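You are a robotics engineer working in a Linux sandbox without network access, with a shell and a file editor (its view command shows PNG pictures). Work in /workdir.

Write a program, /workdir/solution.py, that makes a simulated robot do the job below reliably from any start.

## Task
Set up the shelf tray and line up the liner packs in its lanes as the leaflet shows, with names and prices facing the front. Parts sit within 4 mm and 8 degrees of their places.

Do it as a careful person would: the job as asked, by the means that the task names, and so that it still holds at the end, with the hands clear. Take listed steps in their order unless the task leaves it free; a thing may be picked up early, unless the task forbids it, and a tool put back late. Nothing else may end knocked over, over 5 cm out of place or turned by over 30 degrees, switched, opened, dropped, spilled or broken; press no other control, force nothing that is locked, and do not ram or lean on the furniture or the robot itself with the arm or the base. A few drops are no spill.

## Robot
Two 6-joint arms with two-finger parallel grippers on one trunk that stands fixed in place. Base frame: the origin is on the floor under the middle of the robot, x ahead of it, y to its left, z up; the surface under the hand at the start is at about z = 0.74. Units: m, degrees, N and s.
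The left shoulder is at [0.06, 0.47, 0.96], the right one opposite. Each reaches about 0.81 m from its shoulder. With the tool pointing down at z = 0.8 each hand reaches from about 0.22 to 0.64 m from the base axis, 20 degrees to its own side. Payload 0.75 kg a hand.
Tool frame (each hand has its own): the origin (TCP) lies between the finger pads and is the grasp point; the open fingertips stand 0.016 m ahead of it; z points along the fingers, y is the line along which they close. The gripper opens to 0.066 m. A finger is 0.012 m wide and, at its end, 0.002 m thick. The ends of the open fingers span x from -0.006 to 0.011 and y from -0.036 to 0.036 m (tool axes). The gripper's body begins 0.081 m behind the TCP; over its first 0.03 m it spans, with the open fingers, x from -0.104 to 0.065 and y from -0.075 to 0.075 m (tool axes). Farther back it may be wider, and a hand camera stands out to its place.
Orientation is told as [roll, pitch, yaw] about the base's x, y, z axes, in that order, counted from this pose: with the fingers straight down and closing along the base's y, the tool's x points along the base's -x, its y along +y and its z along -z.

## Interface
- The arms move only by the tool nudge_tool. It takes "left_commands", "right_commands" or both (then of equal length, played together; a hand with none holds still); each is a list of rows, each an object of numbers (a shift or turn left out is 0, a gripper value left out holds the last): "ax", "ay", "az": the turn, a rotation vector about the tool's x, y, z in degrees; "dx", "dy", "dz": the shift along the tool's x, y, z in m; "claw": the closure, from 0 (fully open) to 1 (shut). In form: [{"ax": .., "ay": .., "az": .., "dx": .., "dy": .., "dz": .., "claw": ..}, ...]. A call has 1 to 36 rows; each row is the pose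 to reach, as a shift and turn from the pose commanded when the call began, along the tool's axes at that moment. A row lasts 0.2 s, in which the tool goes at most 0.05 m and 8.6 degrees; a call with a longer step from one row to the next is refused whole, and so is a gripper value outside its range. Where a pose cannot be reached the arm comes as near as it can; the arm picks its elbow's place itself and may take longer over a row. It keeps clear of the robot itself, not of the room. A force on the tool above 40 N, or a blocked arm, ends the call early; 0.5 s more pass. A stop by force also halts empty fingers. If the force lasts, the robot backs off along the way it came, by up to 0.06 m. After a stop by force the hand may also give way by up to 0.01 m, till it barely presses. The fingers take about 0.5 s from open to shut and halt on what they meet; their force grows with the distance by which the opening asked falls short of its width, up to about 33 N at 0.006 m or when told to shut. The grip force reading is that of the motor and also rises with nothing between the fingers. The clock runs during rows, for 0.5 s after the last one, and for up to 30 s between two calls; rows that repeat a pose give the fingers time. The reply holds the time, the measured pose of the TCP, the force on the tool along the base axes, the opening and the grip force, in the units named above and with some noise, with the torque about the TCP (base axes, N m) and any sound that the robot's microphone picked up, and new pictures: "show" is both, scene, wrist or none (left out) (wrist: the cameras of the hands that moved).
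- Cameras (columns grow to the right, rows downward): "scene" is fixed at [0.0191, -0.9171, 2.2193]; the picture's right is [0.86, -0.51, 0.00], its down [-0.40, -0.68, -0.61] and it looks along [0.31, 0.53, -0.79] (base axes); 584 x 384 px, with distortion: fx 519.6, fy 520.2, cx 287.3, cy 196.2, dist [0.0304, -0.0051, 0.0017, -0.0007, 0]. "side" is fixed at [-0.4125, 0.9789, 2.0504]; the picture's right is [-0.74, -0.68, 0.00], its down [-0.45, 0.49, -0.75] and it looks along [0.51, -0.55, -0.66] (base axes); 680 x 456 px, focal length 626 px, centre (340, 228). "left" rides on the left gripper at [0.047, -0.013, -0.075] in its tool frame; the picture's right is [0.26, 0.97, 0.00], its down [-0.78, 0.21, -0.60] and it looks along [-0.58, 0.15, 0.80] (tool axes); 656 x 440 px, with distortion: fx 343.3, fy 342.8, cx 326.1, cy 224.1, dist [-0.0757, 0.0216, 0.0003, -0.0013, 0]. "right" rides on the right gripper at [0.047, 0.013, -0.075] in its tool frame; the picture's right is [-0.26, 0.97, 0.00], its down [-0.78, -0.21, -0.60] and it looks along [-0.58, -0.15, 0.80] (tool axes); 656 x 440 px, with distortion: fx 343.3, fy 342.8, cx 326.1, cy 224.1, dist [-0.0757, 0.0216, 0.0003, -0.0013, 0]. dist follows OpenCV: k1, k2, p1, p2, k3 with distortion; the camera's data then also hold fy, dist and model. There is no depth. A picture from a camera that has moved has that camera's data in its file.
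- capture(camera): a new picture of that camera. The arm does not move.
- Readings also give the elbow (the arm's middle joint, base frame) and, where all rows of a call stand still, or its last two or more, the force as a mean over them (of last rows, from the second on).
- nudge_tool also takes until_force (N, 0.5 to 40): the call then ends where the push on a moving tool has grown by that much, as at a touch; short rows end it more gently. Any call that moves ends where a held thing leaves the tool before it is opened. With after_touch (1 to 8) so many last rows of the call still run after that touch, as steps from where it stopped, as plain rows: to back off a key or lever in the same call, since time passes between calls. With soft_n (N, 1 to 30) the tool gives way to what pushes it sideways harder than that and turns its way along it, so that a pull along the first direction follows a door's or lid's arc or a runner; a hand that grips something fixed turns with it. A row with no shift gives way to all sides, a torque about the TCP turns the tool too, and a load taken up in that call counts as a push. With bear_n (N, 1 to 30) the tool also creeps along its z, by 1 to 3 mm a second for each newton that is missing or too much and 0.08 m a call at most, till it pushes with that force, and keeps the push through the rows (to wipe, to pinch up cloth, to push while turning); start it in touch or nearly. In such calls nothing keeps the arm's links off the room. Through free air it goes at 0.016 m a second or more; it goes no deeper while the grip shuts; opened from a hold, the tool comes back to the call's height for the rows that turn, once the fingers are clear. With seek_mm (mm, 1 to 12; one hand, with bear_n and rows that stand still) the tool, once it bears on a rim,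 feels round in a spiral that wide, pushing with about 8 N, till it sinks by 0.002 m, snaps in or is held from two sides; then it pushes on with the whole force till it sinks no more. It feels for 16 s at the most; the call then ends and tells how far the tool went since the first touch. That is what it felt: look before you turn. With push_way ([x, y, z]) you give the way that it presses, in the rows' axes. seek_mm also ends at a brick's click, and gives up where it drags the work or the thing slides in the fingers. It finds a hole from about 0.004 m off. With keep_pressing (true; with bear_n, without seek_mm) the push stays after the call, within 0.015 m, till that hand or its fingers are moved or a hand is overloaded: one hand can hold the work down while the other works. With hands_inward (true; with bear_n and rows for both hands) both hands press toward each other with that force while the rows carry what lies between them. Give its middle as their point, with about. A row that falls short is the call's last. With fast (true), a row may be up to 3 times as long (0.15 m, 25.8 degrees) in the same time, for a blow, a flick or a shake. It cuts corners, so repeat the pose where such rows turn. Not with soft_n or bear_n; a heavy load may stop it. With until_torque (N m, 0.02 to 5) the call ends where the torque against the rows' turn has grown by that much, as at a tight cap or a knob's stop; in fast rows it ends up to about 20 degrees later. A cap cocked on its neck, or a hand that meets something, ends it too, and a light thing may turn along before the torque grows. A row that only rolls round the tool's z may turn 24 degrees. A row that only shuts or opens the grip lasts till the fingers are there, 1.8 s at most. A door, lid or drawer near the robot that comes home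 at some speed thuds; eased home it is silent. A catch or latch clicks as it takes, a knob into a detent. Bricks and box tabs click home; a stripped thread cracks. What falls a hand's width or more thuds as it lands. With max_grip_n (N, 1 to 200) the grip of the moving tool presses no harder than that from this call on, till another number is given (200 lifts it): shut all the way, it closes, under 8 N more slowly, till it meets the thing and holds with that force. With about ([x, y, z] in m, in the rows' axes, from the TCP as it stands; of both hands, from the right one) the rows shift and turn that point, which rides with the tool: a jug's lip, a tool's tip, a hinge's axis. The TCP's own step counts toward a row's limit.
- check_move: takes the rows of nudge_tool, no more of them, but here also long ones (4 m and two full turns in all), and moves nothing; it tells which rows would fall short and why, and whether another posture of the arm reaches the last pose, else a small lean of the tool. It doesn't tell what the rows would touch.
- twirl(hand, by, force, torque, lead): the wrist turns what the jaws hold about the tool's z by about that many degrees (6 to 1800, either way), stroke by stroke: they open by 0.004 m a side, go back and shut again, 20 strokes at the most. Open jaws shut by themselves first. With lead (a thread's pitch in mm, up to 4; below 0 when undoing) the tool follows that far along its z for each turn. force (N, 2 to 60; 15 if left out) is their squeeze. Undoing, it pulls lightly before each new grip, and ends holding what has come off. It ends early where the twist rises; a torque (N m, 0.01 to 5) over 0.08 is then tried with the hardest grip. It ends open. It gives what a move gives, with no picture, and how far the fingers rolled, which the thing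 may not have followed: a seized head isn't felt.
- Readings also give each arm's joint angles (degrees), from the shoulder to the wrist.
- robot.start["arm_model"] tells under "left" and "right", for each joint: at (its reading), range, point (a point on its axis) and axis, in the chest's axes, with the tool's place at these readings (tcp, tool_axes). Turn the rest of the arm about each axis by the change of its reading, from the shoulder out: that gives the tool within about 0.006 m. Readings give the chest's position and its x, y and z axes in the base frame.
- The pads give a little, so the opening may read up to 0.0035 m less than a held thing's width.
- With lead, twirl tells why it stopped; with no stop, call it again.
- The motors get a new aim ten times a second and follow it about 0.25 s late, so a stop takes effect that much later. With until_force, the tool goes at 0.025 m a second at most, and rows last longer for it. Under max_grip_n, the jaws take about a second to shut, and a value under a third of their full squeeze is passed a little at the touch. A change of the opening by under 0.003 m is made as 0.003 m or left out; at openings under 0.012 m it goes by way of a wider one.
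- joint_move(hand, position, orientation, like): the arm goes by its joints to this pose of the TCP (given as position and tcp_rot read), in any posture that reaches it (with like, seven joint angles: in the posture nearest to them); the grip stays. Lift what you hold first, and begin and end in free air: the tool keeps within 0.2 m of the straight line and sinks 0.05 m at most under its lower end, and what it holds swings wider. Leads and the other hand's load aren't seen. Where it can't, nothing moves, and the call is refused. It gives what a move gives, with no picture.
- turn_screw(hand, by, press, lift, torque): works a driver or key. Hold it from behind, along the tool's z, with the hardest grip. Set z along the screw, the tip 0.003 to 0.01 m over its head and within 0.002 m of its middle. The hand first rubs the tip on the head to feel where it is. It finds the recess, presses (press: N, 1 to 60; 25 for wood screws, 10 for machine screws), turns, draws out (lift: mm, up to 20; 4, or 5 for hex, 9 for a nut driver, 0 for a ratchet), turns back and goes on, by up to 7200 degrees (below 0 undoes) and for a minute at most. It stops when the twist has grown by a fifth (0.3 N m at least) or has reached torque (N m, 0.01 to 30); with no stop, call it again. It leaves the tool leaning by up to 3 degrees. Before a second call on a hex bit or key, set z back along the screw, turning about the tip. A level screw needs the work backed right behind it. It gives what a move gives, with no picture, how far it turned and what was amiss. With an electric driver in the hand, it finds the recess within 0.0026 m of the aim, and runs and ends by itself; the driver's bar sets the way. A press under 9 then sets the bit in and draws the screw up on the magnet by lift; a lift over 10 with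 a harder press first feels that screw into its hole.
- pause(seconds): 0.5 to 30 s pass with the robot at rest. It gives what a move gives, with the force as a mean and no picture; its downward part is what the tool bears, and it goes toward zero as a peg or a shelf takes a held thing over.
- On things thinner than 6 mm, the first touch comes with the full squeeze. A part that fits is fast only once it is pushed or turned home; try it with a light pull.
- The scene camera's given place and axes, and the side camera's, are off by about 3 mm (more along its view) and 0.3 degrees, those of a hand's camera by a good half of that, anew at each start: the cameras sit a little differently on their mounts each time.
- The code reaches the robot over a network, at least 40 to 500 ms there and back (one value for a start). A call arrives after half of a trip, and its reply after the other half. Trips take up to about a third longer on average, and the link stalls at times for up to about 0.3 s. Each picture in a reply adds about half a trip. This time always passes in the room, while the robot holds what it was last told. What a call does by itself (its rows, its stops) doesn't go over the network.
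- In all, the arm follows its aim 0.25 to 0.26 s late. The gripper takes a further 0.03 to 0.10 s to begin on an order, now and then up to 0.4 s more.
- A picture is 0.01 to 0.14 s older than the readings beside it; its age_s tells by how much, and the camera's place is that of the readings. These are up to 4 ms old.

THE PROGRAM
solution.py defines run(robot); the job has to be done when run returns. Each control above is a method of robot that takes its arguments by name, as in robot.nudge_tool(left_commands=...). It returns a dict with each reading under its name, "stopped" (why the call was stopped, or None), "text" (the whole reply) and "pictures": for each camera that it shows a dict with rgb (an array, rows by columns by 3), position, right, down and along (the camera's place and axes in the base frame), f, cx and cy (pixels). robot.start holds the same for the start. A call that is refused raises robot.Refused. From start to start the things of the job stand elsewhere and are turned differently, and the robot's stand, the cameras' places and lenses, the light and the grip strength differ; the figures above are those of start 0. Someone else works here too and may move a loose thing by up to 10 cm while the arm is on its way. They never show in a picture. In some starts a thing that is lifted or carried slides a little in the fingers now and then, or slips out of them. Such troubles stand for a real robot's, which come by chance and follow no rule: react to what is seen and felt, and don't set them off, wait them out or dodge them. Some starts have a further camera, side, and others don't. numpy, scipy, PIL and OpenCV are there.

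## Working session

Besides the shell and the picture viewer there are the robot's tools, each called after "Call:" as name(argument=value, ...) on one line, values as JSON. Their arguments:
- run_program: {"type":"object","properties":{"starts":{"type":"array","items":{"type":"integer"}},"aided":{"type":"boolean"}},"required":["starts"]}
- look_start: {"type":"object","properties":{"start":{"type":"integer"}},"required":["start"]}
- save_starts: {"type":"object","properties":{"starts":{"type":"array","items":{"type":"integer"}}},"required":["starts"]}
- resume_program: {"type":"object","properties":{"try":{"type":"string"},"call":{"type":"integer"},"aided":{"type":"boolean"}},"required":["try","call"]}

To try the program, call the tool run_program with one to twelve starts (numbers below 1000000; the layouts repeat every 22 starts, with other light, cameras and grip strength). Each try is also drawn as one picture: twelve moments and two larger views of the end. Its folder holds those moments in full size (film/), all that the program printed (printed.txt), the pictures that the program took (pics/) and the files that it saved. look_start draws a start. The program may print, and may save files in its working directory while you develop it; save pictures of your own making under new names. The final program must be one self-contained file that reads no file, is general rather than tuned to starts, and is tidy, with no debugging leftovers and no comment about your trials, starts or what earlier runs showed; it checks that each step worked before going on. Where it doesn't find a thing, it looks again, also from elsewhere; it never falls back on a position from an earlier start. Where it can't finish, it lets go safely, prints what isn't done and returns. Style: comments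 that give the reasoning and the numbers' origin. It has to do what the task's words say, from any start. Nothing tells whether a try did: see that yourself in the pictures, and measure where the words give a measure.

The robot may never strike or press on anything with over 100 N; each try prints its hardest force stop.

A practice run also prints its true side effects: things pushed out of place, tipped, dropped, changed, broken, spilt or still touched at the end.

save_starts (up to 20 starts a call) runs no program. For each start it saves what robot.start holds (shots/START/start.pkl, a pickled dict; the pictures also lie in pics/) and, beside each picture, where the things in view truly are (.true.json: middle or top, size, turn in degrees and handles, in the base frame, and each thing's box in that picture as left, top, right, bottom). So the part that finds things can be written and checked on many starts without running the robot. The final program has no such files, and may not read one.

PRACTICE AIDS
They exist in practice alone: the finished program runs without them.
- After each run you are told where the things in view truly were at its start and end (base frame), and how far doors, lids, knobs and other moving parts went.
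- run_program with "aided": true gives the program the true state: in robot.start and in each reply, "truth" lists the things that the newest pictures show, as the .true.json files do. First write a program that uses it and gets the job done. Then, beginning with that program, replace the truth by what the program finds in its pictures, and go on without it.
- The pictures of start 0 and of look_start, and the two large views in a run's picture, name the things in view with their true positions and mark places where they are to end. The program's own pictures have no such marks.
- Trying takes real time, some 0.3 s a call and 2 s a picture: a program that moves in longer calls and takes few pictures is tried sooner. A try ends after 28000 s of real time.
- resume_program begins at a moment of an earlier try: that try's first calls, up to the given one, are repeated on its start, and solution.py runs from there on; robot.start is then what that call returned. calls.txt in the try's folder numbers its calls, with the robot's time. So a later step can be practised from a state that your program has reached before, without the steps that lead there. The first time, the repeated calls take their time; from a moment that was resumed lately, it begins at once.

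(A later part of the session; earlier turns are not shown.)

```bash
cd /workdir && grep -n "^def \|^class \|    def " solution.py
```

```text
26:def turn(axis, degrees):
30:def rotvec(R):
34:def pose(R=np.eye(3), t=(0, 0, 0)):
40:def shift(x=0.0, y=0.0, z=0.0):
44:def flat(x, y, z, yaw=0.0):
48:def inv(T):
52:def apply(T, points):
56:def step(x):
61:def difference(A, B):
67:def yaw_of(T):
71:def unit(v):
75:def spread(shift_mm, turn_deg):
93:def contrast(own, behind):
110:def box(x, y, z):
115:class Shape:
118:    def __init__(self, solids, spacing=8 * MM):
141:    def cast(self, origin, rays):
159:    def clearance(self, points, enough):
166:class Frame:
169:    def __init__(self, T, parent=None, shape=None):
172:    def world(self):
175:    def within(self, other):
178:    def put(self, T, parent=None):
183:def cast(things, origin, rays):
194:def clearance(movers, things, enough=0.02):
219:def part_shape(kind, standing):
243:class Part(Frame):
246:    def __init__(self, kind, T, standing=True):
251:    def ends(self):
255:    def middle(self):
258:    def rest(self):
262:    def resting(self, T, rest):
266:    def yaw(self):
269:    def level(self, z):
273:    def span(self, G):
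279:def tray_shape():
280:    def rail(x, y, bevel, bevel_height):
284:    def slot_floor(x, y):
300:def mat_shape():
315:def pack_face(kind, rest, x, y):
337:def pack_print(kind, blur, pitch):
346:def tint(kind, rgb):
354:def finger_shapes(side):
372:def camera_mount(side):
379:def camera_pose(picture):
384:class View:
387:    def __init__(self, picture, frame=None):
395:    def eye(self):
398:    def pixels(self, local):
408:    def project(self, points):
411:    def rays(self, uv):
416:    def shows(self, uv, margin=3):
422:    def sees(self, points, things):
426:    def colours(self, things, pitch):
432:    def hide(self, things, margin=6):
439:def sample(image, uv):
444:def evolve(score, first, later, rounds):
457:class Outline:
460:    def __init__(self, view, things, scene):
480:    def silhouette(self, i, spacing=4):
499:    def points(self):
503:    def linearise(self, frame):
512:    def measure(self, reach):
534:    def misfit(self):
538:class Fit:
545:    def __init__(self, view, things, scene, frame, prior, least=0.6):
565:    def search(self):
575:        def score(candidates, k):
589:    def refine(self, reach):
603:def fit_print(view, pack, scene, prior, least_seen=0.6):
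609:    def matcher(blur, pitch, at, channel, waves_only=False):
624:        def compare(candidates):
641:    def residuals(candidates):
645:    def slopes(z):
663:def ground(centre, half, pitch, z):
669:def sweep(image, template, grid, yaws, least, faint=0.25):
687:def find_tray(view, tray, scene, tilt=0.01):
708:def align_tray(view, tray, mat, others):
730:def find_packs(view, scene):
752:def support(scene, point):
760:def edges(rgb, pitch):
766:def match_pack(view, pack, scene, radius, least, rests=None):
795:def shows_price(view, ticket):
805:def likeness(view, scene):
817:def has_its_face(view, plate, images):
826:def find_plates(view, scene, kinds):
847:def fit_strip(view, kind, points, scene):
882:class Stuck(Exception):
886:def chain(side, q, stretch=(0, 0)):
894:def solve(side, T):
909:def levers(side, q):
916:def true_pose(side, q, errors):
925:def play(side, q):
936:class Arm:
939:    def __init__(self, robot, name):
956:    def read(self, reply):
962:    def read_pose(self, T):
966:    def pose_at(self, q):
969:    def joints(self, T):
977:    def strain(self, T):
988:    def hand(self, T=None, gap=None):
994:    def limbs(self, q=None):
1003:    def picture(self):
1009:    def view(self, picture=None):
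1014:    def fit_mount(self, pictures):
1025:    def learn(self, picture, q, tray, scene):
1045:    def jump(self, q):
1055:    def send(self, commands, **options):
1078:    def follow(self, path, learn=True):
1096:    def line(self, T, pace=15 * MM, learn=True):
1105:    def miss(self, T, points):
1109:    def settle(self, T, points, within, pace=15 * MM):
1119:    def lift(self, up):
1126:    def rise(self):
1136:    def grips(self, span):
1140:    def open_to(self, gap):
1144:    def shut(self, force):
1173:def grip(point, tilt, lean=0, flip=0):
1178:def grips(part, shallow=False):
1199:def pushers(pack):
1205:def draggers(pack, yaws=range(-40, 41, 20)):
1213:class Place(Frame):
1216:    def __init__(self, tray, kind, x, y, yaw=-90):
1225:    def poses(self, entry=np.eye(4)):
1230:    def offset(self, part):
1235:    def filled(self, shift_mm=3.4, turn_deg=7):
1245:    def nearly_filled(self):
1250:def leaflet_steps(tray):
1268:class Job:
1269:    def __init__(self, robot):
1282:    def things(self, but=None):
1287:    def scene(self, arm):
1293:    def path(self, arm, goal):
1297:        def room(q):
1311:    def travel(self, arm, goal):
1327:    def rest(self, arm):
1330:    def parked(self, arm):
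1333:    def park(self, arm):
1337:    def dropped(self, arm):
1345:    def forget(self, part):
1357:    def viewpoint(self, arm, points, distance, dislike, avoid=(), keep_off=()):
1381:    def look(self, arm, *aim, **limits):
1387:    def tray_points(self):
1392:    def locate_tray(self):
1394:        def fixed_camera_finds_it():
1413:    def calibrate(self, arm):
1431:    def see_tray(self, view, arm):
1441:    def base_under(self, T):
1444:    def measure(self, view, arm, part):
1462:    def measure_held(self, view, scene, plate):
1479:    def views_of(self, arm, part, keep_off=()):
1488:        def dislike(sights):
1508:    def sight(self, arm, part, views=(), place=None):
1525:    def check(self, arm, part, views=(), place=None):
1538:    def missing(self):
1541:    def survey(self):
1577:    def new_packs(self, arm, view, spot, wanted, least):
1597:    def new_plates(self, arm, view, wanted):
1614:    def blockers(self, hand, part, T, room=-2 * MM):
1620:    def hand_at(self, arm, part, T, G):
1624:    def effort(self, arm, tools):
1631:    def easiest(self, G, start, goal):
1637:    def free(self, part, poses, room, keep_off=()):
1642:    def spots(self, pack, rests=(0,), keep_off=()):
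1648:    def slots(self, kind):
1652:    def route(self, part, place, movable):
1663:    def plan(self, part, goals, stops, movable):
1699:    def next_leg(self, place):
1733:    def drag_tray(self, goal, handles, squeeze):
1771:    def drag(self, arm, goal, G):
1785:    def check_tray(self, arm, keep_off=(), again=False):
1796:    def pull_tray(self):
1806:    def push_tray(self):
1817:    def grasp(self, arm, part, G):
1857:    def put(self, arm, part, goal):
1862:        def tool(height, aside=(0, 0)):
1865:        def watched(views):
1909:    def release(self, arm, part, T):
1927:    def push(self, place, arm, G):
1950:    def slide(self, part, goal, arm, G):
1961:    def coax(self, part, goal, arm, G):
1979:    def way_to(self, part, goal, tools, gap, room, approach=np.eye(4)):
1985:    def drag_free(self, part, loose):
1987:        def room(pack, T):      # raised, so that the floor under it doesn't count
1991:        def distance(T):        # from the middle of the places where packs are set aside
2008:    def line_up(self, place):
2027:    def carry(self, part, arm, G, goal):
2041:    def free_hands(self):
2054:    def insist(self, action, *arguments):
2066:    def fill(self, place):
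2084:    def complete(self, places):
2093:    def inspect(self, places):
2102:    def prepare(self):
2110:    def assemble(self):
2124:def run(robot):
```

```bash
cd /workdir && sed -n 1036,1760p solution.py
```

```text
            change = gain @ fit.moved
            self.errors = self.errors + change
            # A twentieth of the change stays in doubt, as the step is only linear.
            self.doubt = self.doubt - gain @ (prior - fit.covariance) @ gain.T + np.diag((change / 20) ** 2)
        self.tool.T = self.pose_at(self.q)
        return good

    # ------------------------------------------------------------ moving

    def jump(self, q):
        """Moves by joint_move, after which the commanded pose is known exactly. For free air only."""
        T = chain(self.side, q)[2]
        angles = Rotation.from_matrix(T[:3, :3] @ DOWN).as_euler("xyz", degrees=True)
        like = np.insert(q * (-self.side, 1, 1, -self.side, 1, -self.side), 2, 0)
        reply = self.robot.joint_move(hand=self.name, position=T[:3, 3].tolist(), orientation=angles.tolist(),
                                      like=like.tolist())
        self.read(reply)
        self.command, self.command_known = (self.q, False) if reply["stopped"] else (q, True)

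    def send(self, commands, **options):
        """Plays joint commands as rows of nudge_tool. Returns whether all of them ran."""
        rows, at = [], self.command
        for command in commands:
            x = difference(chain(self.side, at)[2], chain(self.side, command)[2])
            n = int(max(np.linalg.norm(x[:3]) / 0.04, np.linalg.norm(x[3:]) / (7.5 * DEG))) + 1     # a row's limits
            rows += list(np.linspace(at, command, n + 1)[1:])
            at = command
        for first in range(0, len(rows), 36):
            start, part = chain(self.side, self.command)[2], rows[first:first + 36]
            steps = [difference(start, chain(self.side, q)[2]) / (1, 1, 1, DEG, DEG, DEG) for q in part]
            plain = [dict(zip(("dx", "dy", "dz", "ax", "ay", "az"), x.tolist()), claw=self.claw) for x in steps]
            reply = self.robot.nudge_tool(**{self.name + "_commands": plain}, **options)
            self.read(reply)
            self.command, self.stop = part[-1], reply["stopped"]
            if self.stop:       # the next rows count from where the tool has come to rest
                self.command, self.command_known = self.q, False
                return False
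            if any("out of reach" in key for key in reply):
                self.command, self.command_known = self.q - play(self.side, self.q)[0], False
                raise Stuck(f"the {self.name} arm falls short")
        return True

    def follow(self, path, learn=True):
        """Leads the joints through these readings, each commanded beyond its aim by the play of its direction."""
        moves = np.abs(path - self.q).max(0) > (0.05, 0.08, 0.1, 0.15, 0.15, 0.15)      # else not worth a move
        q, commands = self.q, []
        for aim in np.where(moves, path, self.q):
            way = np.sign(aim - q)
            middle, trail = play(self.side, aim)
            middle = middle + self.drag + self.bias[0]
            lag = middle - way * (trail + self.bias[1])
            commands += [aim - lag] if commands else [q - lag, aim - lag]       # takes up the play before moving
            q = aim
        # The last row puts each command in the middle of its play, where the joint neither creeps nor is jogged.
        if not self.send(commands + commands[-1:] * 2 + [q - middle]):
            return False
        if learn:       # slowly, since most of a single miss is chance
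            self.bias += 0.07 * np.clip(self.q - q, -0.4, 0.4) * [np.abs(way), -way]
        return True

    def line(self, T, pace=15 * MM, learn=True):
        """Moves the tool straight to a pose, by pace a row."""
        start, x = self.tool.T, difference(self.tool.T, T)
        n = int(max(np.linalg.norm(x[:3]) / pace, np.linalg.norm(x[3:]) / (5 * DEG))) + 1
        path = np.array([self.joints(start @ step(x * (k + 1) / n)) for k in range(n)])
        if (np.minimum(path - LOW, HIGH - path) < np.minimum(np.minimum(self.q - LOW, HIGH - self.q) - 1, -SLACK)).any():
            raise Stuck(f"the {self.name} arm doesn't reach")
        return self.follow(path, learn)

    def miss(self, T, points):
        """How far points that ride with the tool (tool axes) are from where they would be with the tool at T."""
        return apply(self.tool.T, points) - apply(T, points)

    def settle(self, T, points, within, pace=15 * MM):
        """Moves to a pose in free air and corrects until the points are within that distance, seen from above."""
        for _ in range(5):
            self.line(T, pace)
            miss = self.miss(T, points)
            blocked = self.stop or miss[:, 2].max() > 9 * MM       # free moves end up to 6 mm high
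            if blocked or (np.linalg.norm(miss[:, :2], axis=1).max() < within and np.abs(miss[:, 2]).max() < 2 * within):
                break
        return not self.stop and np.linalg.norm(miss, axis=1).max() < 4 * within

    def lift(self, up):
        """Raises the tool by that much."""
        try:
            self.line(shift(z=up) @ self.tool.T)
        except Stuck:       # at full stretch the hand only rises if it also comes back
            self.line(shift(*up * (Z + unit(self.shoulder - self.tool.T[:3, 3]) / 4)) @ self.tool.T)

    def rise(self):
        """Lifts the fingertips, and what they hold, until they are over all parts."""
        for _ in range(4):      # friction in the joints can stop a move
            lowest = min(apply(thing.world(), thing.shape.corners)[:, 2].min()
                         for thing in filter(None, self.hand()[:2] + [self.held]))
            if lowest > MAT_TOP + LIFT - 10 * MM:
                return
            self.lift(MAT_TOP + LIFT - lowest)
        raise Stuck(f"the {self.name} hand doesn't come up")

    def grips(self, span):
        """Whether the opening fits a part of that size: a 3 mm plate reads 1.9 mm, and empty fingers 0."""
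        return max(span - 9 * MM, 0.8 * MM) < self.gap < span + 5.5 * MM

    def open_to(self, gap):
        self.claw = float(np.clip(1 - gap / OPEN, 0, 1))
        self.send([self.command] * 2)

    def shut(self, force):
        self.claw = 1.0
        self.send([self.command] * 4, max_grip_n=force)


# ---------------------------------------------------------------- grips and places

PULL = 122 * MM         # brings the back slot within reach and leaves the tray's middle 45 mm inside the mat's edge
# The space over the mat and round it in which loose parts may stand, seen or not.
CROWD = Shape([(box((-270, 175), (-530, 530), (0, 66)), "film")], 1.0)
IN_STAND = spread((3, 2, 0.2), (2, 0.1, 1))
# A plate in the tray stands on its floor, in the slot or 6 mm beside it, or else has an end up on a rail.
ON_FLOOR, ON_RAIL = spread((2, 3, 0.5), (4, 0.2, 0.7)), spread((2, 2, 5), (4, 4, 0.7))
FALLEN_IN = spread((8, 2, 5), (5, 3, 0.7))      # one that slipped out of the fingers may also be off along its slot
# How far the fingers reach down a part: 20 mm as a rule, so that it stays in them if it slides a little. They are
# wedges, 2 mm thick plus 0.44 of the depth, and have 8 mm between packs, 14 behind the fence and 12 behind a ticket.
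DEPTHS = {"back plate": 24 * MM, "fence": 14 * MM, "plain ticket": 14 * MM, "rose ticket": 14 * MM}
SHALLOW = 9 * MM
# How far below its place a part is aimed; the soft arm presses with about 1 N for each mm.
PRESS = {"back plate": 7 * MM, "divider": 7 * MM, "plain pack": 1.5 * MM, "rose pack": 1.5 * MM}
# How far the fingers open to let go: 4 mm at the crowded front, and 3 more for a pack, which springs back by that.
RELEASE = {"back plate": 11 * MM, "divider": 11 * MM, "plain pack": 6 * MM, "rose pack": 6 * MM}
STOP, ASIDE = 5, 8          # the costs of setting a part down on its way and of moving a neighbour, as for awkward grips
SPREAD = 34 * MM        # the fingers' opening for pushing a pack: on its flat front, and clear of the dividers
SNUG = 1.2 * MM         # not worth a push
BEYOND = 1.1 * MM       # a push is aimed past the place: the pack gives, and lags when the tray is pushed back
FIRM, GENTLE = 200, 15      # N: the full squeeze for plates; less for the soft packs


def grip(point, tilt, lean=0, flip=0):
    """The tool with its fingertips at a point, closing along y; tilt turns it about y, lean about x."""
    return pose(turn(Y, tilt) @ turn(X, lean) @ turn(Z, flip) @ DOWN, point) @ shift(*-TIP)


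def grips(part, shallow=False):
    """Ways to take a part by its faces, with their costs.

    The hand tilts along the part, and holds a plate off centre, where the reach needs it. For a pack that is out
    of reach otherwise, the hand also leans across it. A fallen pack is taken near its middle, from any side and
    across either of the two sizes that the hand spans, so that tilting the hand rolls it over.
    """
    if part.rest():
        found = [shift(z=part.height / 2) @ pose(R) @ grip((0, 0, 0), tilt, 0, flip) @ shift(z=-8 * MM)
                 for R, tilt, flip in itertools.product(RESTS[:2], range(0, 360, 5), (0, 180))]
        return np.array(found), np.zeros(len(found))
    depth = SHALLOW if shallow else DEPTHS.get(part.kind, 20 * MM)
    offsets = (-0.4, -0.3, -0.15, 0, 0.15, 0.3, 0.4) if part.length > 0.1 else (0,)
    leans = (0, -15, 15, -25, 25) if part.is_pack and not shallow else (0,)
    found = []
    for offset, tilt, lean, flip in itertools.product(offsets, range(-60, 61, 6), leans, (0, 180)):
        height = part.height - depth - part.thickness / 2 * np.sin(abs(lean) * DEG)
        found.append((grip((offset * part.length, 0, height), tilt, lean, flip), 8 * offset ** 2 + abs(lean) / 4))
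    return [np.array(column) for column in zip(*found)]


def pushers(pack):
    """Ways to set both fingertips against a pack's front, halfway up; tilted, so that the wedges stay off it."""
    return np.array([flat(0, -pack.thickness / 2 - 4.5 * MM, pack.height / 2, 90) @ grip((0, 0, 0), -tilt, 0, flip)
                     for flip, least in ((0, 24), (180, 12)) for tilt in range(least, 41, 4)])


def draggers(pack, yaws=range(-40, 41, 20)):
    """Ways to set both fingertips, side by side, on the domed face of a pack that is up. At yaw 0, from its front."""
    R = RESTS[pack.rest()]
    top = shift(z=pack.height / 2) @ pose(R.T) @ shift(z=np.abs(R[2]) @ pack.size / 2 + 3 * MM)
    return np.array([top @ flat(0, 0, 0, 90 + yaw) @ grip((0, 0, 0), -tilt, 0, flip)
                     for yaw, tilt, flip in itertools.product(yaws, range(0, 49, 8), (0, 180))])


class Place(Frame):
    """Where a part belongs in the tray, and the part that is meant for it."""

    def __init__(self, tray, kind, x, y, yaw=-90):
        super().__init__(flat(x * MM, y * MM, FLOOR * MM, yaw), tray)
        self.kind, self.part = kind, None
        # A pack is set down ahead of its place, where the fingers have room, but 4 mm short of the fence's rail.
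        self.entry = shift(y=-min(12, x - PACK_X[-1] + 6) * MM * kind.endswith("pack"))
        # The fence goes in leaning forward, as its slot allows, which keeps the rear finger off the packs.
        if kind == "fence":
            self.entry = pose(turn(X, 6), 3 * MM * Z)

    def poses(self, entry=np.eye(4)):
        """Unprinted plates go in either way round."""
        printed = self.kind.endswith(("pack", "ticket"))
        return [self.world() @ entry @ flat(0, 0, 0, yaw) for yaw in ((0,) if printed else (0, 180))]

    def offset(self, part):
        """Shift and turn from the place to a part, at the height of its middle."""
        up = shift(z=part.height / 2)
        return min((difference(T @ up, part.world() @ up) for T in self.poses()), key=lambda x: abs(x[5]))

    def filled(self, shift_mm=3.4, turn_deg=7):
        """Inside the 4 mm and 8 degrees asked for by what a picture may err."""
        if self.part is None:
            return False
        x = self.offset(self.part)
        # A plate has to be in at both ends: on a rail an end stands 12 mm high, and beside one 6 mm to the side.
        raised, swung = np.abs(x[4:]) * self.part.length / 2
        return (np.linalg.norm(x[:2]) < shift_mm * MM and np.linalg.norm(x[3:]) < turn_deg * DEG
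                and x[2] + raised < 5 * MM and (self.part.is_pack or swung < 2 * MM))

    def nearly_filled(self):
        """Whether a pack stands so near that it is lined up rather than lifted anew."""
        return self.kind.endswith("pack") and self.filled(25, 15)


def leaflet_steps(tray):
    """The places in the leaflet's order. Lanes fill from the back; the plain one is on the robot's left."""
    places = [Place(tray, "back plate", BACK_X, 0)]
    places += [Place(tray, "divider", (BACK_X + FENCE_X) / 2, y, 0) for y in (LANE, 0, -LANE)]
    lanes = (("plain", LANE / 2), ("rose", -LANE / 2))
    places += [Place(tray, name + " pack", x, y) for name, y in lanes for x in PACK_X]
    places += [Place(tray, "fence", FENCE_X, 0)]
    return places + [Place(tray, name + " ticket", TICKET_X, y) for name, y in lanes]


# Camera orientations to choose from: every direction from 42 degrees up, and every roll about it.
AIM = unit(np.array([0, -0.17, 1]))     # the clearest part of the picture, just above the fingertips
SIGHTS = np.array([turn(Z, azimuth) @ turn(Y, 90 + elevation) @ turn(Z, roll) @ turn(X, -9.6)
                   for azimuth in range(0, 360, 20) for elevation in (84, 70, 56, 42) for roll in range(0, 360, 30)])


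# ---------------------------------------------------------------- the job

class Job:
    def __init__(self, robot):
        self.robot = robot
        self.arms = [Arm(robot, "left"), Arm(robot, "right")]
        self.arms[0].other, self.arms[1].other = self.arms[::-1]
        self.tray = Frame(np.eye(4), None, tray_shape())
        self.mat = Frame(np.eye(4), self.tray, mat_shape())
        self.crowd = Frame(np.eye(4), self.mat, CROWD)
        self.parts, self.places = [], leaflet_steps(self.tray)
        self.home = None            # where the tray stood
        self.lost_at = None         # where a part was last known before it went missing
        self.searched = False       # whether it has been looked for since
        self.unseen = None          # a part that was let go and hasn't been measured since

    def things(self, but=None):
        """Everything that stands on the table."""
        held = [arm.held for arm in self.arms]
        return [self.tray, self.mat] + [p for p in self.parts if p is not but and p not in held]

    def scene(self, arm):
        """Everything that an arm's camera may have in view."""
        return [self.tray, self.mat] + self.parts + arm.other.limbs()[:7]

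    # ------------------------------------------------------------ going about

    def path(self, arm, goal):
        """A clear way in joint space: straight if possible, else bowed up and back by shoulder and elbow."""
        things, other = self.things() + [self.crowd], arm.other.limbs()

        def room(q):
            limbs = arm.limbs(q)
            return min(clearance(limbs, things, 12 * MM), clearance(limbs, other, 42 * MM) - 30 * MM)
< truncated lines 265-481 >
...see_tray(view, arm)
            if (sure or found is None) and self.measure(view, arm, part):
                found = part.T
                if sure and (place is None or place.filled()):
                    break
            part.T = expected
        part.T = expected if found is None else found
        return found is not None

    def check(self, arm, part, views=(), place=None):
        """Measures a part anew, and forgets it if it isn't to be seen. Returns whether it is."""
        found = self.sight(arm, part, views, place)
        if not found and not part.is_pack:      # a camera that overexposes loses the white ticket against the mat
            self.park(arm)
            with contextlib.suppress(Stuck):    # the other hand may not get near enough
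                found = self.sight(arm.other, part, place=place)
            self.park(arm.other)
        self.unseen = None
        if not found:
            self.forget(part)
        return found

    def missing(self):
        return [kind for kind in KINDS if sum(p.kind == kind for p in self.parts) < sum(p.kind == kind for p in self.places)]

    def survey(self):
        """Looks over the mat and the table round it until all parts are known; first where one went missing."""
        beside = [(x, y * side) for x, y in ((10, 250), (60, 320), (-70, 300), (60, 200)) for side in (1, -1)]
        around = [(x, y) for x in (-200, -50, 100) for y in (-440, -300, -150, 0, 150, 300, 440)]
        spots = [apply(self.mat.world(), np.array([x, y, 35]) * MM) for x, y in beside + around]
        if self.lost_at is not None:
            spots = [self.lost_at] * 2 + sorted(spots, key=lambda s: np.linalg.norm(s - self.lost_at))
        # Things on the table match a pack's face by up to 0.4 and a pack's bare end by as little, so the first
        # round for packs takes only what is sure. The second one for plates is left to the farther hand's camera.
        for packs, least, far in ((True, 0.45, False), (True, 0.33, False), (False, None, False), (False, None, True)):
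            eyes = []
            for k in range(len(spots)):
                wanted = [kind for kind in self.missing() if kind.endswith("pack") == packs]
                if not wanted:
                    break
                alike = [p.middle() for p in self.parts if p.is_pack == packs]
                if k == len(beside) and alike and self.lost_at is None:     # the rest will be near their like
                    spots[k:] = sorted(spots[k:], key=lambda s: np.linalg.norm(s - np.mean(alike, 0)))
                spot = spots[k]
                arm = self.arms[bool(spot[1] < 0) != far]
                if far:
                    self.park(arm.other)
                # Packs show best from above; plates obliquely, from the arm's side and from the robot's in turn.
                way = -Z if packs else turn(Z, -arm.side * (55, 80, 15)[k // 2 % 3]) @ turn(Y, 56) @ X
                try:
                    view = self.look(arm, spot + box((-110, 0, 110), (-70, 0, 70), (0,)), 0.25 if packs else 0.3,
                                     lambda sights: 25 * (1 - sights @ way), avoid=eyes)
                except Stuck:       # the spots overlap, so one may be left out
                    continue
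                eyes.append(view.eye())
                found = self.new_packs(arm, view, spot, wanted, least) if packs else self.new_plates(arm, view, wanted)
                for part in found:
                    part.put(part.T, self.tray if self.base_under(part.T) is self.tray else None)
                    self.parts.append(part)
        self.searched = True

    def new_packs(self, arm, view, spot, wanted, least):
        """The packs in a view that aren't known yet. One that went missing may have fallen over."""
        found = [pack for pack in find_packs(view, self.things()[:2])
                 if all(np.linalg.norm((p.middle() - pack.middle())[:2]) > 0.04 for p in self.parts if p.is_pack)]
        if self.lost_at is None:
            return found
        rests = range(2 if found else 5)        # only top and front have the print, and both ends look alike
        hints = (Part(kind, shift(*spot)) for kind in wanted)
        hints = found or [pack for pack in hints if match_pack(view, pack, self.things(), 0.12, 0.27, rests)][:1]
        packs = []
        for pack in hints:      # only a look from right above tells which face is up
            try:
                view = self.look(arm, pack.middle() + box((-45, 45), (-45, 45), (25,)), 0.17, lambda s: 25 * (1 + s[:, 2]))
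            except Stuck:       # too far off to be worked with, like the packs that the leaflet pictures
                continue
            scene = self.things() + packs
            if match_pack(view, pack, scene, 0.02, least, rests) or found and fit_print(view, pack, scene, ON_MAT, 0.9):
                packs.append(pack)
        return packs

    def new_plates(self, arm, view, wanted):
        """The plates in a view that aren't known yet. One that went missing may have dropped into a slot below."""
        scene = self.scene(arm)
        found = find_plates(view, scene, wanted)
        if found or self.lost_at is None:
            return found
        for plate in (Part(kind, place.world(), standing=False) for kind in wanted for place in self.slots(kind)):
            # The hand goes on for about 5 cm before it stops. An empty slot's rails have much of a plate's outline,
            # so the face has to show as well.
            if (np.linalg.norm(plate.middle() - self.lost_at) < 0.07 and self.free(plate, [plate.T], 1 * MM)
                    and Fit(view, [plate], scene + [plate], plate, FALLEN_IN, least=0.75).good
                    and has_its_face(view, plate, likeness(view, scene))):
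                return [plate]
        return []

    # ------------------------------------------------------------ planning

    def blockers(self, hand, part, T, room=-2 * MM):
        """What is in the way of a hand round a part at T. The fingertips need this room, or may brush a neighbour."""
        found = [thing for thing in self.things(but=part) if clearance(hand[:2], [thing], 2 * MM) <= room
                 or clearance(hand[2:4], [thing], 4 * MM) < 4 * MM or clearance(hand[4:], [thing], 6 * MM) < 6 * MM]
        return found + [part] * int(clearance(hand[4:], [Frame(T, None, part.shape)], 6 * MM) < 6 * MM)

    def hand_at(self, arm, part, T, G):
        """The hand round a part at T, with the least opening that will do; one that leans opens wide."""
        return arm.hand(T @ G, OPEN if abs((T @ G)[2, 1]) > 0.2 else part.span(G) + 3 * MM)

    def effort(self, arm, tools):
        """The cost of working at these tool poses, with the lift from there. An upright hand is best."""
        tilt = np.arccos(np.clip(-tools[..., 2, 2], -1, 1)) / DEG
        grazing = np.maximum(-tools[..., 2, 0], 0)      # with its side of the hand down, the camera sees little
        cost = arm.strain(tools) + arm.strain(shift(z=LIFT) @ tools) + (tilt / 50) ** 2 + 1.5 * grazing
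        return np.where(tilt < 66, cost, np.inf)

    def easiest(self, G, start, goal):
        """The arms and grips that reach a thing at both poses, the easiest first."""
        cost = np.array([self.effort(arm, start @ G) + self.effort(arm, goal @ G) for arm in self.arms])
        order = zip(*np.unravel_index(np.argsort(cost, None), cost.shape))
        return [(self.arms[i], G[k]) for i, k in order if cost[i, k] < np.inf]

    def free(self, part, poses, room, keep_off=()):
        """Those of the poses in which a pack would have that much room to other packs, or a plate to plates."""
        others = [p for p in self.parts if p is not part and p.is_pack == part.is_pack] + list(keep_off)
        return [T for T in poses if clearance([Frame(T, None, part.shape)], others) > room]

    def spots(self, pack, rests=(0,), keep_off=()):
        """Free places for a pack on the left of the mat, where no stands are."""
        grid = itertools.product(range(-120, 61, 45), range(165, 391, 45), range(0, 360, 90), rests)
        poses = [pack.resting(self.mat.world() @ flat(x * MM, y * MM, 0, yaw), rest) for x, y, yaw, rest in grid]
        return self.free(pack, poses, 14 * MM, keep_off)

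    def slots(self, kind):
        """The places whose slots are as long as a plate of this kind."""
        return [place for place in self.places if KINDS[place.kind][0] == KINDS[kind][0]]

    def route(self, part, place, movable):
        """Plans a part's way to its place, with the stops where it may be set down to be taken anew."""
        if part.rest():     # a fallen pack is first stood up on the mat, if need be by way of an end
            return self.plan(part, self.spots(part), self.spots(part, {4, 5, part.rest()}), movable)
        if part.is_pack:
            lanes = [self.tray.T @ flat(-70 * MM, y * MM, FLOOR * MM, -90) for y in (LANE / 2, -LANE / 2)]
            stops = self.free(part, lanes, 5 * MM) + self.spots(part)
        else:
            stops = self.free(part, [T for p in self.slots(part.kind) if p is not place for T in p.poses()], 1 * MM)
        return self.plan(part, place.poses(place.entry), stops, movable)

    def plan(self, part, goals, stops, movable):
        """The first leg of the cheapest way to a goal, over at most two stops: (cost, arm, grip, destination).

        Movable packs may be in the hand's way at the start, at the cost of setting them aside.
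        """
        G, cost = grips(part)
        poses = [part.world()] + goals + stops
        effort = np.array([[self.effort(arm, T @ G) + cost / 2 for arm in self.arms] for T in poses])
        checked = set()
        while True:
            # The cost of going on from each pose with no further leg, with one and with two.
            onward = [np.r_[np.inf, np.zeros(len(goals)), np.full(len(stops), np.inf)]]
            for _ in range(2):
                by_grip = (effort + onward[-1][:, None, None]).min(0)
                onward.append(np.minimum(onward[-1], np.r_[np.inf, (effort[1:] + by_grip).min((1, 2)) + STOP]))
            legs, a = [], 0
            while not 0 < a <= len(goals):
                total = effort[a] + effort + onward.pop()[:, None, None]
                b, i, k = np.unravel_index(total.argmin(), total.shape)
                if total[b, i, k] == np.inf:
                    return np.inf, None, None, None
                legs.append((total[b, i, k], a, b, i, k))
                a = b
            # Room for the hand takes long to check, so that is only done along the best way, till one holds.
            new = {(p, k) for _, a, b, _, k in legs for p in (a, b)} - checked
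            if not new:
                total, _, b, i, k = legs[0]
                return total, self.arms[i], G[k], poses[b]
            checked |= new
            for p, k in new:
                hand = self.hand_at(self.arms[0], part, poses[p], G[k])
                found = self.blockers(hand, part, poses[p])
                effort[p, :, k] += sum(ASIDE if p == 0 and thing in movable else np.inf for thing in found)
                packs = [thing for thing in self.parts if thing.is_pack and thing is not part and thing not in found]
                effort[p, :, k] += 0.5 * (2.5 - clearance(hand[:2], packs, 2.5 * MM) / MM)      # a brush shifts a pack

    def next_leg(self, place):
        """The next move toward filling a place: (part, arm, grip, destination). A pack in the way goes first.

        Where a pack had to be dragged free instead, there is none yet.
        """
        loose = [p for p in self.parts if p not in [other.part for other in self.places]]
        choice = [place.part] if place.part else [p for p in loose if p.kind == place.kind]
        if not choice:
            self.searched = False
            raise Stuck(f"no {place.kind} is to be seen")
        choice = [p for p in choice if np.linalg.norm(place.offset(p)[:2]) < 0.02] or choice       # it has dropped in there
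        movable = [p for p in loose if p.is_pack]
        while True:
            part, (cost, arm, G, goal) = min(((p, self.route(p, place, movable)) for p in choice), key=lambda o: o[1][0])
            if cost == np.inf:
                if any(self.drag_free(p, loose) for p in choice if p.is_pack):
                    return None
                for doubted in loose:       # it, or a pack that seems in the way, may have been seen wrongly
                    if doubted.is_pack or doubted in choice:
                        self.forget(doubted)
                raise Stuck(f"the {place.kind} is out of reach")
            hand = self.hand_at(arm, part, part.world(), G)
            found = self.blockers(hand, part, part.world())
            if not found:
                place.part = part
                return part, arm, G, goal
            for pack in found:
                cost, arm, G, goal = self.plan(pack, self.spots(pack, {pack.rest()}, hand), [], [])
                if cost < np.inf:
                    return pack, arm, G, goal
            movable = [p for p in movable if p not in found]

    # ------------------------------------------------------------ moving the tray

    def drag_tray(self, goal, handles, squeeze):
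        """Slides the tray to a pose with the hand at one of these tool poses (tray frame), watched by the other."""
        start = self.tray.T
        arm, handle = next(((arm, G) for arm, G in self.easiest(handles, start, goal)
                            if clearance(arm.hand(start @ G, 0.03)[2:], self.things(), 4 * MM) >= 4 * MM), (None, None))
        if arm is None:
            raise Stuck("the tray is out of reach")
        G = handle
        self.park(arm.other)
        arm.open_to(24 * MM if squeeze else OPEN)
        self.travel(arm, arm.joints(shift(z=LIFT) @ start @ G))
        swept = arm.limbs(arm.joints(start @ G)) + arm.limbs(arm.joints(goal @ G))
        self.check_tray(arm.other, swept)
        beside = self.tray.T @ shift(0 if squeeze else -8 * MM) @ G
        arm.settle(shift(z=0.02) @ beside, TIP[None], 1 * MM)
        if arm.settle(beside, TIP[None], 1.5 * MM, pace=8 * MM):
            if squeeze:
                arm.shut(FIRM)
            # The pushing hand can't take back an overshoot, so it covers ever less of what is left, with a look between.
            # The last leg is still 13 mm: over a few millimetres the tray sticks until the soft arm lets it jump.
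            for short in (0, 0) if squeeze else (0.06, 0.028, 0.013, 0, 0, 0):
                left = difference(self.tray.T, goal)
                if np.linalg.norm(left[:2]) > 4 * MM if squeeze else left[0] > short + 2.5 * MM:
                    if not self.drag(arm, goal @ shift(-short), G):
                        break
                    self.check_tray(arm.other, swept, again=True)
                    G = inv(self.tray.T) @ arm.tool.T
                    G[2, 3] = handle[2, 3]
```

```bash
cd /workdir && sed -n 1760,2137p solution.py
```

```text
                    G[2, 3] = handle[2, 3]
            # Take the strain out of the arm before letting go.
            arm.drag = np.zeros(6)
            arm.send([arm.q - play(arm.side, arm.q)[0]] * 2)
        if squeeze:
            arm.open_to(24 * MM)
        else:
            arm.line(shift(-5 * MM) @ arm.tool.T)
        arm.lift(LIFT)
        self.check_tray(arm.other, swept, again=True)

    def drag(self, arm, goal, G):
        """Leads the tray with the tool at G in it. Its friction holds the soft joints back, which is made up for."""
        start, way = self.tray.T, difference(self.tray.T, goal)
        legs = int(np.linalg.norm(way[:3]) / 0.025) + 1
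        for share in np.arange(1, legs + 1) / legs:
            aim = start @ step(way * share) @ G
            if not arm.line(aim, pace=8 * MM, learn=False):
                break
            aim[2, 3] += np.clip(arm.tool.T[2, 3] - aim[2, 3], -3 * MM, 3 * MM)      # else the fingers bear on the mat
            arm.drag += np.clip(0.7 * (arm.q - arm.joints(aim)), -1.5, 1.5)
        T = arm.tool.T @ inv(G)
        self.tray.T = flat(*T[:2, 3], MAT_TOP, yaw_of(T))
        return not arm.stop

    def check_tray(self, arm, keep_off=(), again=False):
        """Measures the tray from up to three viewpoints; again, first from where the camera is."""
        eyes = []
        for k in range(-again, 3):
            view = arm.view() if k < 0 else self.look(arm, self.tray_points(), 0.27, lambda s: 3 * (1 + s[:, 2]),
                                                      avoid=eyes, keep_off=keep_off)
            if self.see_tray(view, arm):
                return
            eyes.append(view.eye())
        raise Stuck("the tray isn't to be seen")

    def pull_tray(self):
        """No hand reaches the back slot where the tray stands, so it is drawn nearer by the middle divider's rails."""
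        goal = self.home @ shift(-PULL)
        handles = np.array([grip((-0.1, 0, 9 * MM), tilt, 0, flip) for tilt in (-16, -22, -28) for flip in (0, 180)])
        for _ in range(3):
            if np.abs(difference(goal, self.tray.T) / (0.008, 0.012, 1, 1, 1, 5 * DEG)).max() < 1:
                return
            self.drag_tray(goal, handles, squeeze=True)
        raise Stuck("the tray doesn't come nearer")

    def push_tray(self):
        """Both open fingertips against the front rails push the tray back to where it stood, without turning it."""
        handles = np.array([grip((-0.149, 0, 8 * MM), tilt, 0, flip) for tilt in (-4, -8, -12, -16) for flip in (0, 180)])
        for near in (4, 4, 4, 10, 25):      # mm; the parts' places go with the tray, so near is good enough
            if difference(self.home, self.tray.T)[0] > -near * MM:
                return
            self.drag_tray(self.home, handles, squeeze=False)
        raise Stuck("the tray doesn't go back")

    # ------------------------------------------------------------ moving a part

    def grasp(self, arm, part, G):
        """Closes the fingers on a part. Returns whether it is between them; if not, the hand is up again."""
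        self.park(arm.other)
        if arm.claw:
            arm.open_to(OPEN)
        # Someone may have moved it meanwhile. From over the grip, the camera sees a pack well but a plate edge on.
        upright_pack = part.is_pack and not part.rest()
        if upright_pack:
            self.travel(arm, arm.joints(shift(z=LIFT) @ part.world() @ G))
        if not (upright_pack and self.measure(arm.view(), arm, part) or self.check(arm, part)):
            return False
        T, span = part.world() @ G, part.span(G)
        self.travel(arm, arm.joints(shift(z=LIFT) @ T))
        gaps = np.linspace(OPEN, span + 3 * MM, 4) if part.is_pack else (24 * MM, 14 * MM, 8 * MM)
        gap = next((gap for gap in gaps if not self.blockers(arm.hand(T, gap), part, part.world(), 1.5 * MM)), gaps[-1])
        arm.open_to(gap)
        top = apply(part.world(), part.shape.corners)[:, 2].max()
        over = shift(z=top + 10 * MM - apply(T, TIP)[2]) @ T
        there = arm.settle(over, TIP[None], np.clip((gap - span) / 4, 1 * MM, 2 * MM))
        if there and upright_pack and T[2, 0] > -0.35:       # unless the camera's view is grazing
            there = self.measure(arm.view(), arm, part) and np.linalg.norm(difference(T, part.world() @ G)[:3]) < 5 * MM
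        there = there and arm.settle(T, TIP[None], 1.5 * MM, pace=8 * MM)
        held = inv(arm.tool.T) @ part.world()
        if there:
            arm.shut(GENTLE if part.is_pack else FIRM)
        if not (there and arm.grips(span)):
            arm.open_to(gap)
            arm.rise()
            if part.rest() or there and part.is_pack:       # it is gone, or lies otherwise than it seemed
                self.forget(part)
            return False
        # The fingers turn the part's faces square to them and centre it, but tip a pack by only a fifth of their lean.
        face = np.abs(G[:3, 1]).argmax()
        normal = unit(G[face, :3] * (0.8, 1, 0.8))
        held = shift(*TIP) @ pose(turn(np.cross(held[:3, face], normal), 1 / DEG)) @ shift(*-TIP) @ held
        held[1, 3] += (TIP - apply(held, part.height / 2 * Z)) @ normal / normal[1]
        arm.origin = part.world()
        part.T, part.parent, part.shape, arm.held = held, arm.tool, SHAPES[part.kind, False], part
        return True

    def put(self, arm, part, goal):
        """Sets the held part down at a pose in the tray or on the mat, and lets go."""
        base, watcher = self.base_under(goal), arm.other
        goal = Frame(inv(base.world()) @ goal, base)

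        def tool(height, aside=(0, 0)):
            return shift(z=height) @ goal.world() @ shift(*aside) @ inv(part.T)

        def watched(views):
            """The other hand's camera measures the tray, and a held plate against it."""
            return any(self.see_tray(view, watcher) and self.measure(view, watcher, part) for view in views)

        # Pressing carries the soft arm outward. That helps a plate over its slot's near edge but jams it on the far one.
        inward = 1.2 * MM * unit(apply(inv(goal.world()), arm.shoulder)[:2]) * (not part.is_pack)
        low, aside = arm.limbs(arm.joints(tool(0)))[:7], inward
        for attempt in range(6):
            if not (attempt and arm.command_known):     # after a stop by force, the approach begins anew
                self.travel(arm, arm.joints(tool(LIFT)))
            if arm.held is None or self.dropped(arm):
                return
            if part.is_pack:
                view = arm.view()
                if base is self.tray and not self.see_tray(view, arm) and attempt:
                    self.check_tray(watcher, low)
                self.measure(view, arm, part)
                arm.settle(tool(0.07), part.ends(), 1.5 * MM)
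            else:
                arm.line(tool(0.035))
                watched(self.views_of(watcher, part, low))
            unpressed = part.T
            if arm.command_known:
                arm.settle(tool(0.017, aside), part.ends(), 0.7 * MM, pace=8 * MM)
            if arm.command_known:
                arm.line(tool(-PRESS.get(part.kind, 4 * MM), aside), pace=4 * MM, learn=False)
            if self.dropped(arm):
                return
            if not part.is_pack:
                watched([watcher.view()])
            # On a rail a plate would stand 12 mm high, and beside one 6 mm to the side.
            miss = arm.miss(tool(0), part.ends())
            across = miss @ goal.world()[:3, 1] * (not part.is_pack)
            # A pack that stops a little high time and again has slid down in the fingers.
            high = 16 * MM if part.is_pack and attempt > 1 else 7 * MM
            if np.abs(miss[:, 2]).max() < high and np.abs(across).max() < 3 * MM:
                return self.release(arm, part, goal.world())
            if not part.is_pack:        # the next aim is away from the end that stayed high and from the side it slid to
                away = np.clip([(miss[1, 2] - miss[0, 2]) / 12, across.mean() / 3], -0.7 * MM, 0.7 * MM)
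                aside = np.clip(aside - away, -2 * MM, 2 * MM)
            arm.line(tool(LIFT if part.is_pack else 0.03))
            part.T = unpressed      # pressing also bends the wrist, which looks like a turn in the fingers
        raise Stuck(f"the {part.kind} doesn't go down")

    def release(self, arm, part, T):
        """Lets go of a part that should now stand at T, and looks where it does."""
        arm.open_to(arm.gap + RELEASE.get(part.kind, 4 * MM))
        arm.held, self.unseen = None, part
        part.put(T, self.tray if self.base_under(T) is self.tray else None)
        arm.line(shift(z=0.024) @ arm.tool.T, pace=5 * MM, learn=False)
        arm.lift(LIFT - 0.024)
        arm.rise()
        if part.is_pack:
            self.check(arm, part)
            return
        place = next((p for p in self.places if p.part is part), None)
        self.check(arm.other, part, [arm.other.view()], place)
        # A divider has rails only at its ends. One end up on a rail and toward the camera can look as if it were in.
        if part.kind == "divider" and place and place.filled():
            self.park(arm.other)
            self.check(arm, part, place=place)

    def push(self, place, arm, G):
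        """Pushes a pack back into its place with both fingertips, which also square it."""
        part, back = place.part, shift(*-7 * MM * place.world()[:3, 1])
        touch = part.world() @ G
        self.park(arm.other)
        # A push can't be taken back. The first one stops well short and tells exactly where the fingers meet the pack.
        for short in (3 * MM, 0, 0):
            if place.offset(part)[1] > -short - SNUG:
                continue
            aim = place.world() @ shift(place.offset(part)[0], BEYOND - short)
            arm.open_to(SPREAD)
            self.travel(arm, arm.joints(shift(z=LIFT) @ back @ touch))
            arm.line(shift(z=0.04) @ back @ touch)
            if arm.settle(back @ touch, TIP[None], 1.5 * MM, pace=8 * MM):
                arm.line(touch, pace=4 * MM)
                arm.line(aim @ inv(part.world()) @ touch, pace=3 * MM)
                touch = arm.tool.T
                part.put(aim, self.tray)
                arm.line(back @ touch)
            arm.lift(LIFT)
            if not self.check(arm, part):
                return

    def slide(self, part, goal, arm, G):
        """Shifts a pack in the tray by some millimetres, held by its top only: a deeper finger has no room."""
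        way, goal = inv(part.world()) @ goal, Frame(inv(self.tray.T) @ goal, self.tray)
        if self.grasp(arm, part, G):
            # The way to go was measured against the tray; where it starts, the hand's own camera tells best.
            aim = goal.world().copy()
            if np.linalg.norm(difference(aim, arm.origin @ way)[:2]) < 5 * MM:
                aim[:2, 3] = (arm.origin @ way)[:2, 3]
            arm.settle(shift(z=1 * MM) @ aim @ inv(part.T), part.ends(), 0.7 * MM, pace=4 * MM)
            self.release(arm, part, part.world())

    def coax(self, part, goal, arm, G):
        """Drags a hemmed-in pack by pressing on its top with about 8 N. It follows the fingers only roughly."""
        self.park(arm.other)
        arm.open_to(SPREAD)
        self.travel(arm, arm.joints(shift(z=0.03) @ part.world() @ G))
        if arm.settle(shift(z=8 * MM) @ part.world() @ G, TIP[None], 1.5 * MM, pace=8 * MM):
            over = arm.tool.T
            # Pressing carries the soft arm outward, and the pack with it, by 2.5 mm.
            way = difference(over, shift(-2.5 * MM) @ goal @ inv(part.world()) @ over)
            # One path down, across and up, since a new one would start from the reading and so ease the pressure.
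            shares = (0, 0, 0, 0, 0.25, 0.5, 0.75, 1, 1, 1, 1, 1)
            depths = (5, 12, 16, 16, 16, 16, 16, 16, 16, 13, 10, 0)
            path = [shift(z=-depth * MM) @ over @ step(way * share) for share, depth in zip(shares, depths)]
            arm.follow(np.array([arm.joints(T) for T in path]), learn=False)
            part.put(part.world() @ step(difference(part.world(), goal) / 2), part.parent)
        arm.rise()
        self.check(arm, part)

    def way_to(self, part, goal, tools, gap, room, approach=np.eye(4)):
        """The easiest arm and tool pose for moving a part to a goal in which the hand has room, if there is one."""
        T = part.world()
        return next(((arm, G) for arm, G in self.easiest(tools, T, goal)
                     if not self.blockers(arm.hand(approach @ T @ G, gap), part, T, room)), None)

    def drag_free(self, part, loose):
        """Drags a pack that can't be gripped apart from one that it touches, or else nearer. Returns whether it could."""
        def room(pack, T):      # raised, so that the floor under it doesn't count
            raised = Frame(shift(z=10 * MM) @ T, None, pack.shape)
            return clearance([raised], [self.tray] + self.things(but=pack)[2:], 15 * MM)

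        def distance(T):        # from the middle of the places where packs are set aside
            return np.linalg.norm(apply(inv(self.mat.world()) @ T, part.height / 2 * Z)[:2] - (-30 * MM, 280 * MM))

        packs = [part] + [p for p in loose if p.is_pack and p is not part and clearance([p], [part]) < 8 * MM]
        # 20 mm make room for a finger. Of equally good ways, the one toward the robot is taken, for the reach.
        ways = [turn(Z, angle) @ X * 20 * MM for angle in sorted(range(-180, 180, 30), key=abs)[::-1]]
        moves = [(pack, shift(*way) @ pack.world()) for way in ways for pack in packs
                 if support(self.things(), pack.middle() + 1.5 * way) == support(self.things(), pack.middle())]
        apart = [(pack, T) for pack, T in moves if room(pack, T) > room(pack, pack.world()) + 4 * MM]
        nearer = [(pack, T) for pack, T in moves
                  if pack is part and room(pack, T) > 8 * MM and distance(T) < distance(part.world()) - 8 * MM]
        for pack, goal in sorted(apart, key=lambda m: -room(*m)) + sorted(nearer, key=lambda m: distance(m[1])):
            if dragger := self.way_to(pack, goal, draggers(pack, range(0, 360, 10)), SPREAD, 0, shift(z=-3 * MM)):
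                self.coax(pack, goal, *dragger)
                return True
        return False

    def line_up(self, place):
        """Brings a pack the last millimetres: sideways in the fingers where they have room, then back by pushing."""
        for enough in (1.8, 2.2, 2.6, 3):       # mm aside; less is asked each time, as every touch is also a risk
            if place.filled(enough + 0.4) or not place.nearly_filled():
                return
            part = place.part
            aside, behind = place.offset(part)[:2]
            run_up = shift(*-7 * MM * part.world()[:3, 1])
            pusher = self.way_to(part, place.world(), pushers(part), SPREAD, 1.5 * MM, run_up)
            goal = place.world() @ place.entry if pusher else place.world()
            if pusher and abs(aside) < enough * MM and behind < -SNUG:
                self.push(place, *pusher)
            elif holder := self.way_to(part, goal, grips(part, shallow=True)[0], part.thickness + 3 * MM, -1.5 * MM):
                self.slide(part, goal, *holder)
            elif dragger := self.way_to(part, goal, draggers(part), SPREAD, 0, shift(z=-3 * MM)):
                self.coax(part, goal, *dragger)
            for arm in self.arms:       # another try had better be in another pose
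                arm.whim += 0.2

    def carry(self, part, arm, G, goal):
        """Picks a part up and sets it down at a pose."""
        goal = inv(self.tray.T) @ goal
        if self.grasp(arm, part, G):
            arm.line(shift(z=0.02) @ arm.tool.T, pace=6 * MM, learn=False)      # slowly out of the stand
            if not self.dropped(arm):
                arm.lift(LIFT - 0.02)
            if not self.dropped(arm):
                self.put(arm, part, self.tray.T @ goal)
            arm.rise()      # if the part has slipped out low down, the fingers have no room to open there
        else:
            for arm in self.arms:       # the next grip had better be another one
                arm.whim += 0.7

    def free_hands(self):
        """After a step that failed: sets down what is held, if need be right below, and lifts the hands."""
        for arm in self.arms:
            if arm.held and not self.dropped(arm):
                try:
                    self.put(arm, arm.held, arm.origin)
                except (Stuck, self.robot.Refused):
                    if arm.held:
                        arm.line(shift(z=MAT_TOP - arm.held.world()[2, 3]) @ arm.tool.T, pace=5 * MM, learn=False)
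                        arm.open_to(min(arm.gap + 10 * MM, OPEN))
                        self.forget(arm.held)
            arm.rise()

    def insist(self, action, *arguments):
        """Does a step; if it gets stuck, frees the hands and tries it twice more, in other poses."""
        for whim in (0, 1.5, 4):
            for arm in self.arms:
                arm.whim = whim
            try:
                return action(*arguments)
            except (Stuck, self.robot.Refused) as error:
                trouble = error
                self.free_hands()
        raise trouble

    def fill(self, place):
        """Brings a part to its place and sees that it sits there."""
        if place.part and place.part is self.unseen:        # the step got stuck after the release, before its look
            self.inspect([place])
        for _ in range(10):
            if place.filled():
                return
            if not self.searched:
                self.survey()
            if not place.nearly_filled() and (leg := self.next_leg(place)):
                self.carry(*leg)
            if place.nearly_filled():
                self.line_up(place)
                if place.filled(6):     # a near miss doesn't hold up the rest; the next look over comes back to it
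                    return
        if not place.filled():
            raise Stuck(f"the {place.kind} doesn't come to sit in its place")

    def complete(self, places):
        """Fills places in their order, then looks them over, since a hand may have brushed what was in before."""
        for _ in range(4):
            for place in places:
                self.insist(self.fill, place)
            self.insist(self.inspect, places[4:])       # packs hide and hem in the back plate and the dividers
            if all(place.filled() for place in places):
                return

    def inspect(self, places):
        """Measures the parts in these places anew."""
        arm = self.arms[bool(self.tray.T[1, 3] < 0)]
        self.park(arm.other)
        self.check_tray(arm)
        for place in places:
            if place.part:
                self.check(arm, place.part, place=place)

    def prepare(self):
        self.locate_tray()
        self.home = self.tray.T
        self.mat.put(self.tray.T @ shift(2 * MM))
        for arm in self.arms:
            self.insist(self.calibrate, arm)
        self.insist(self.survey)

    def assemble(self):
        self.prepare()
        self.insist(self.pull_tray)
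        self.complete(self.places[:-3])
        # Going back shifts a pack by up to 1 mm and takes the rear ones out of reach, so a loose fit is mended first.
        loose = [place for place in self.places if place.nearly_filled() and not place.filled(2.7)]
        for place in loose:
            self.insist(self.line_up, place)
        if loose:
            self.complete(self.places[:-3])
        self.insist(self.push_tray)     # by its front rails, while these are still empty
        self.complete(self.places)


def run(robot):
    job = Job(robot)
    try:
        job.assemble()
    except Exception as trouble:        # whatever the reason, the hands still have to let go safely
        print(f"Not finished: {trouble}.")
    try:
        job.free_hands()
        for arm in job.arms:
            job.park(arm)
    except (Stuck, robot.Refused) as trouble:
        print(f"The hands aren't back at rest: {trouble}.")
    open_places = [place.kind for place in job.places if not place.filled()]
    print(f"Not in place: {', '.join(open_places)}." if open_places else "All parts are in their places.")
```

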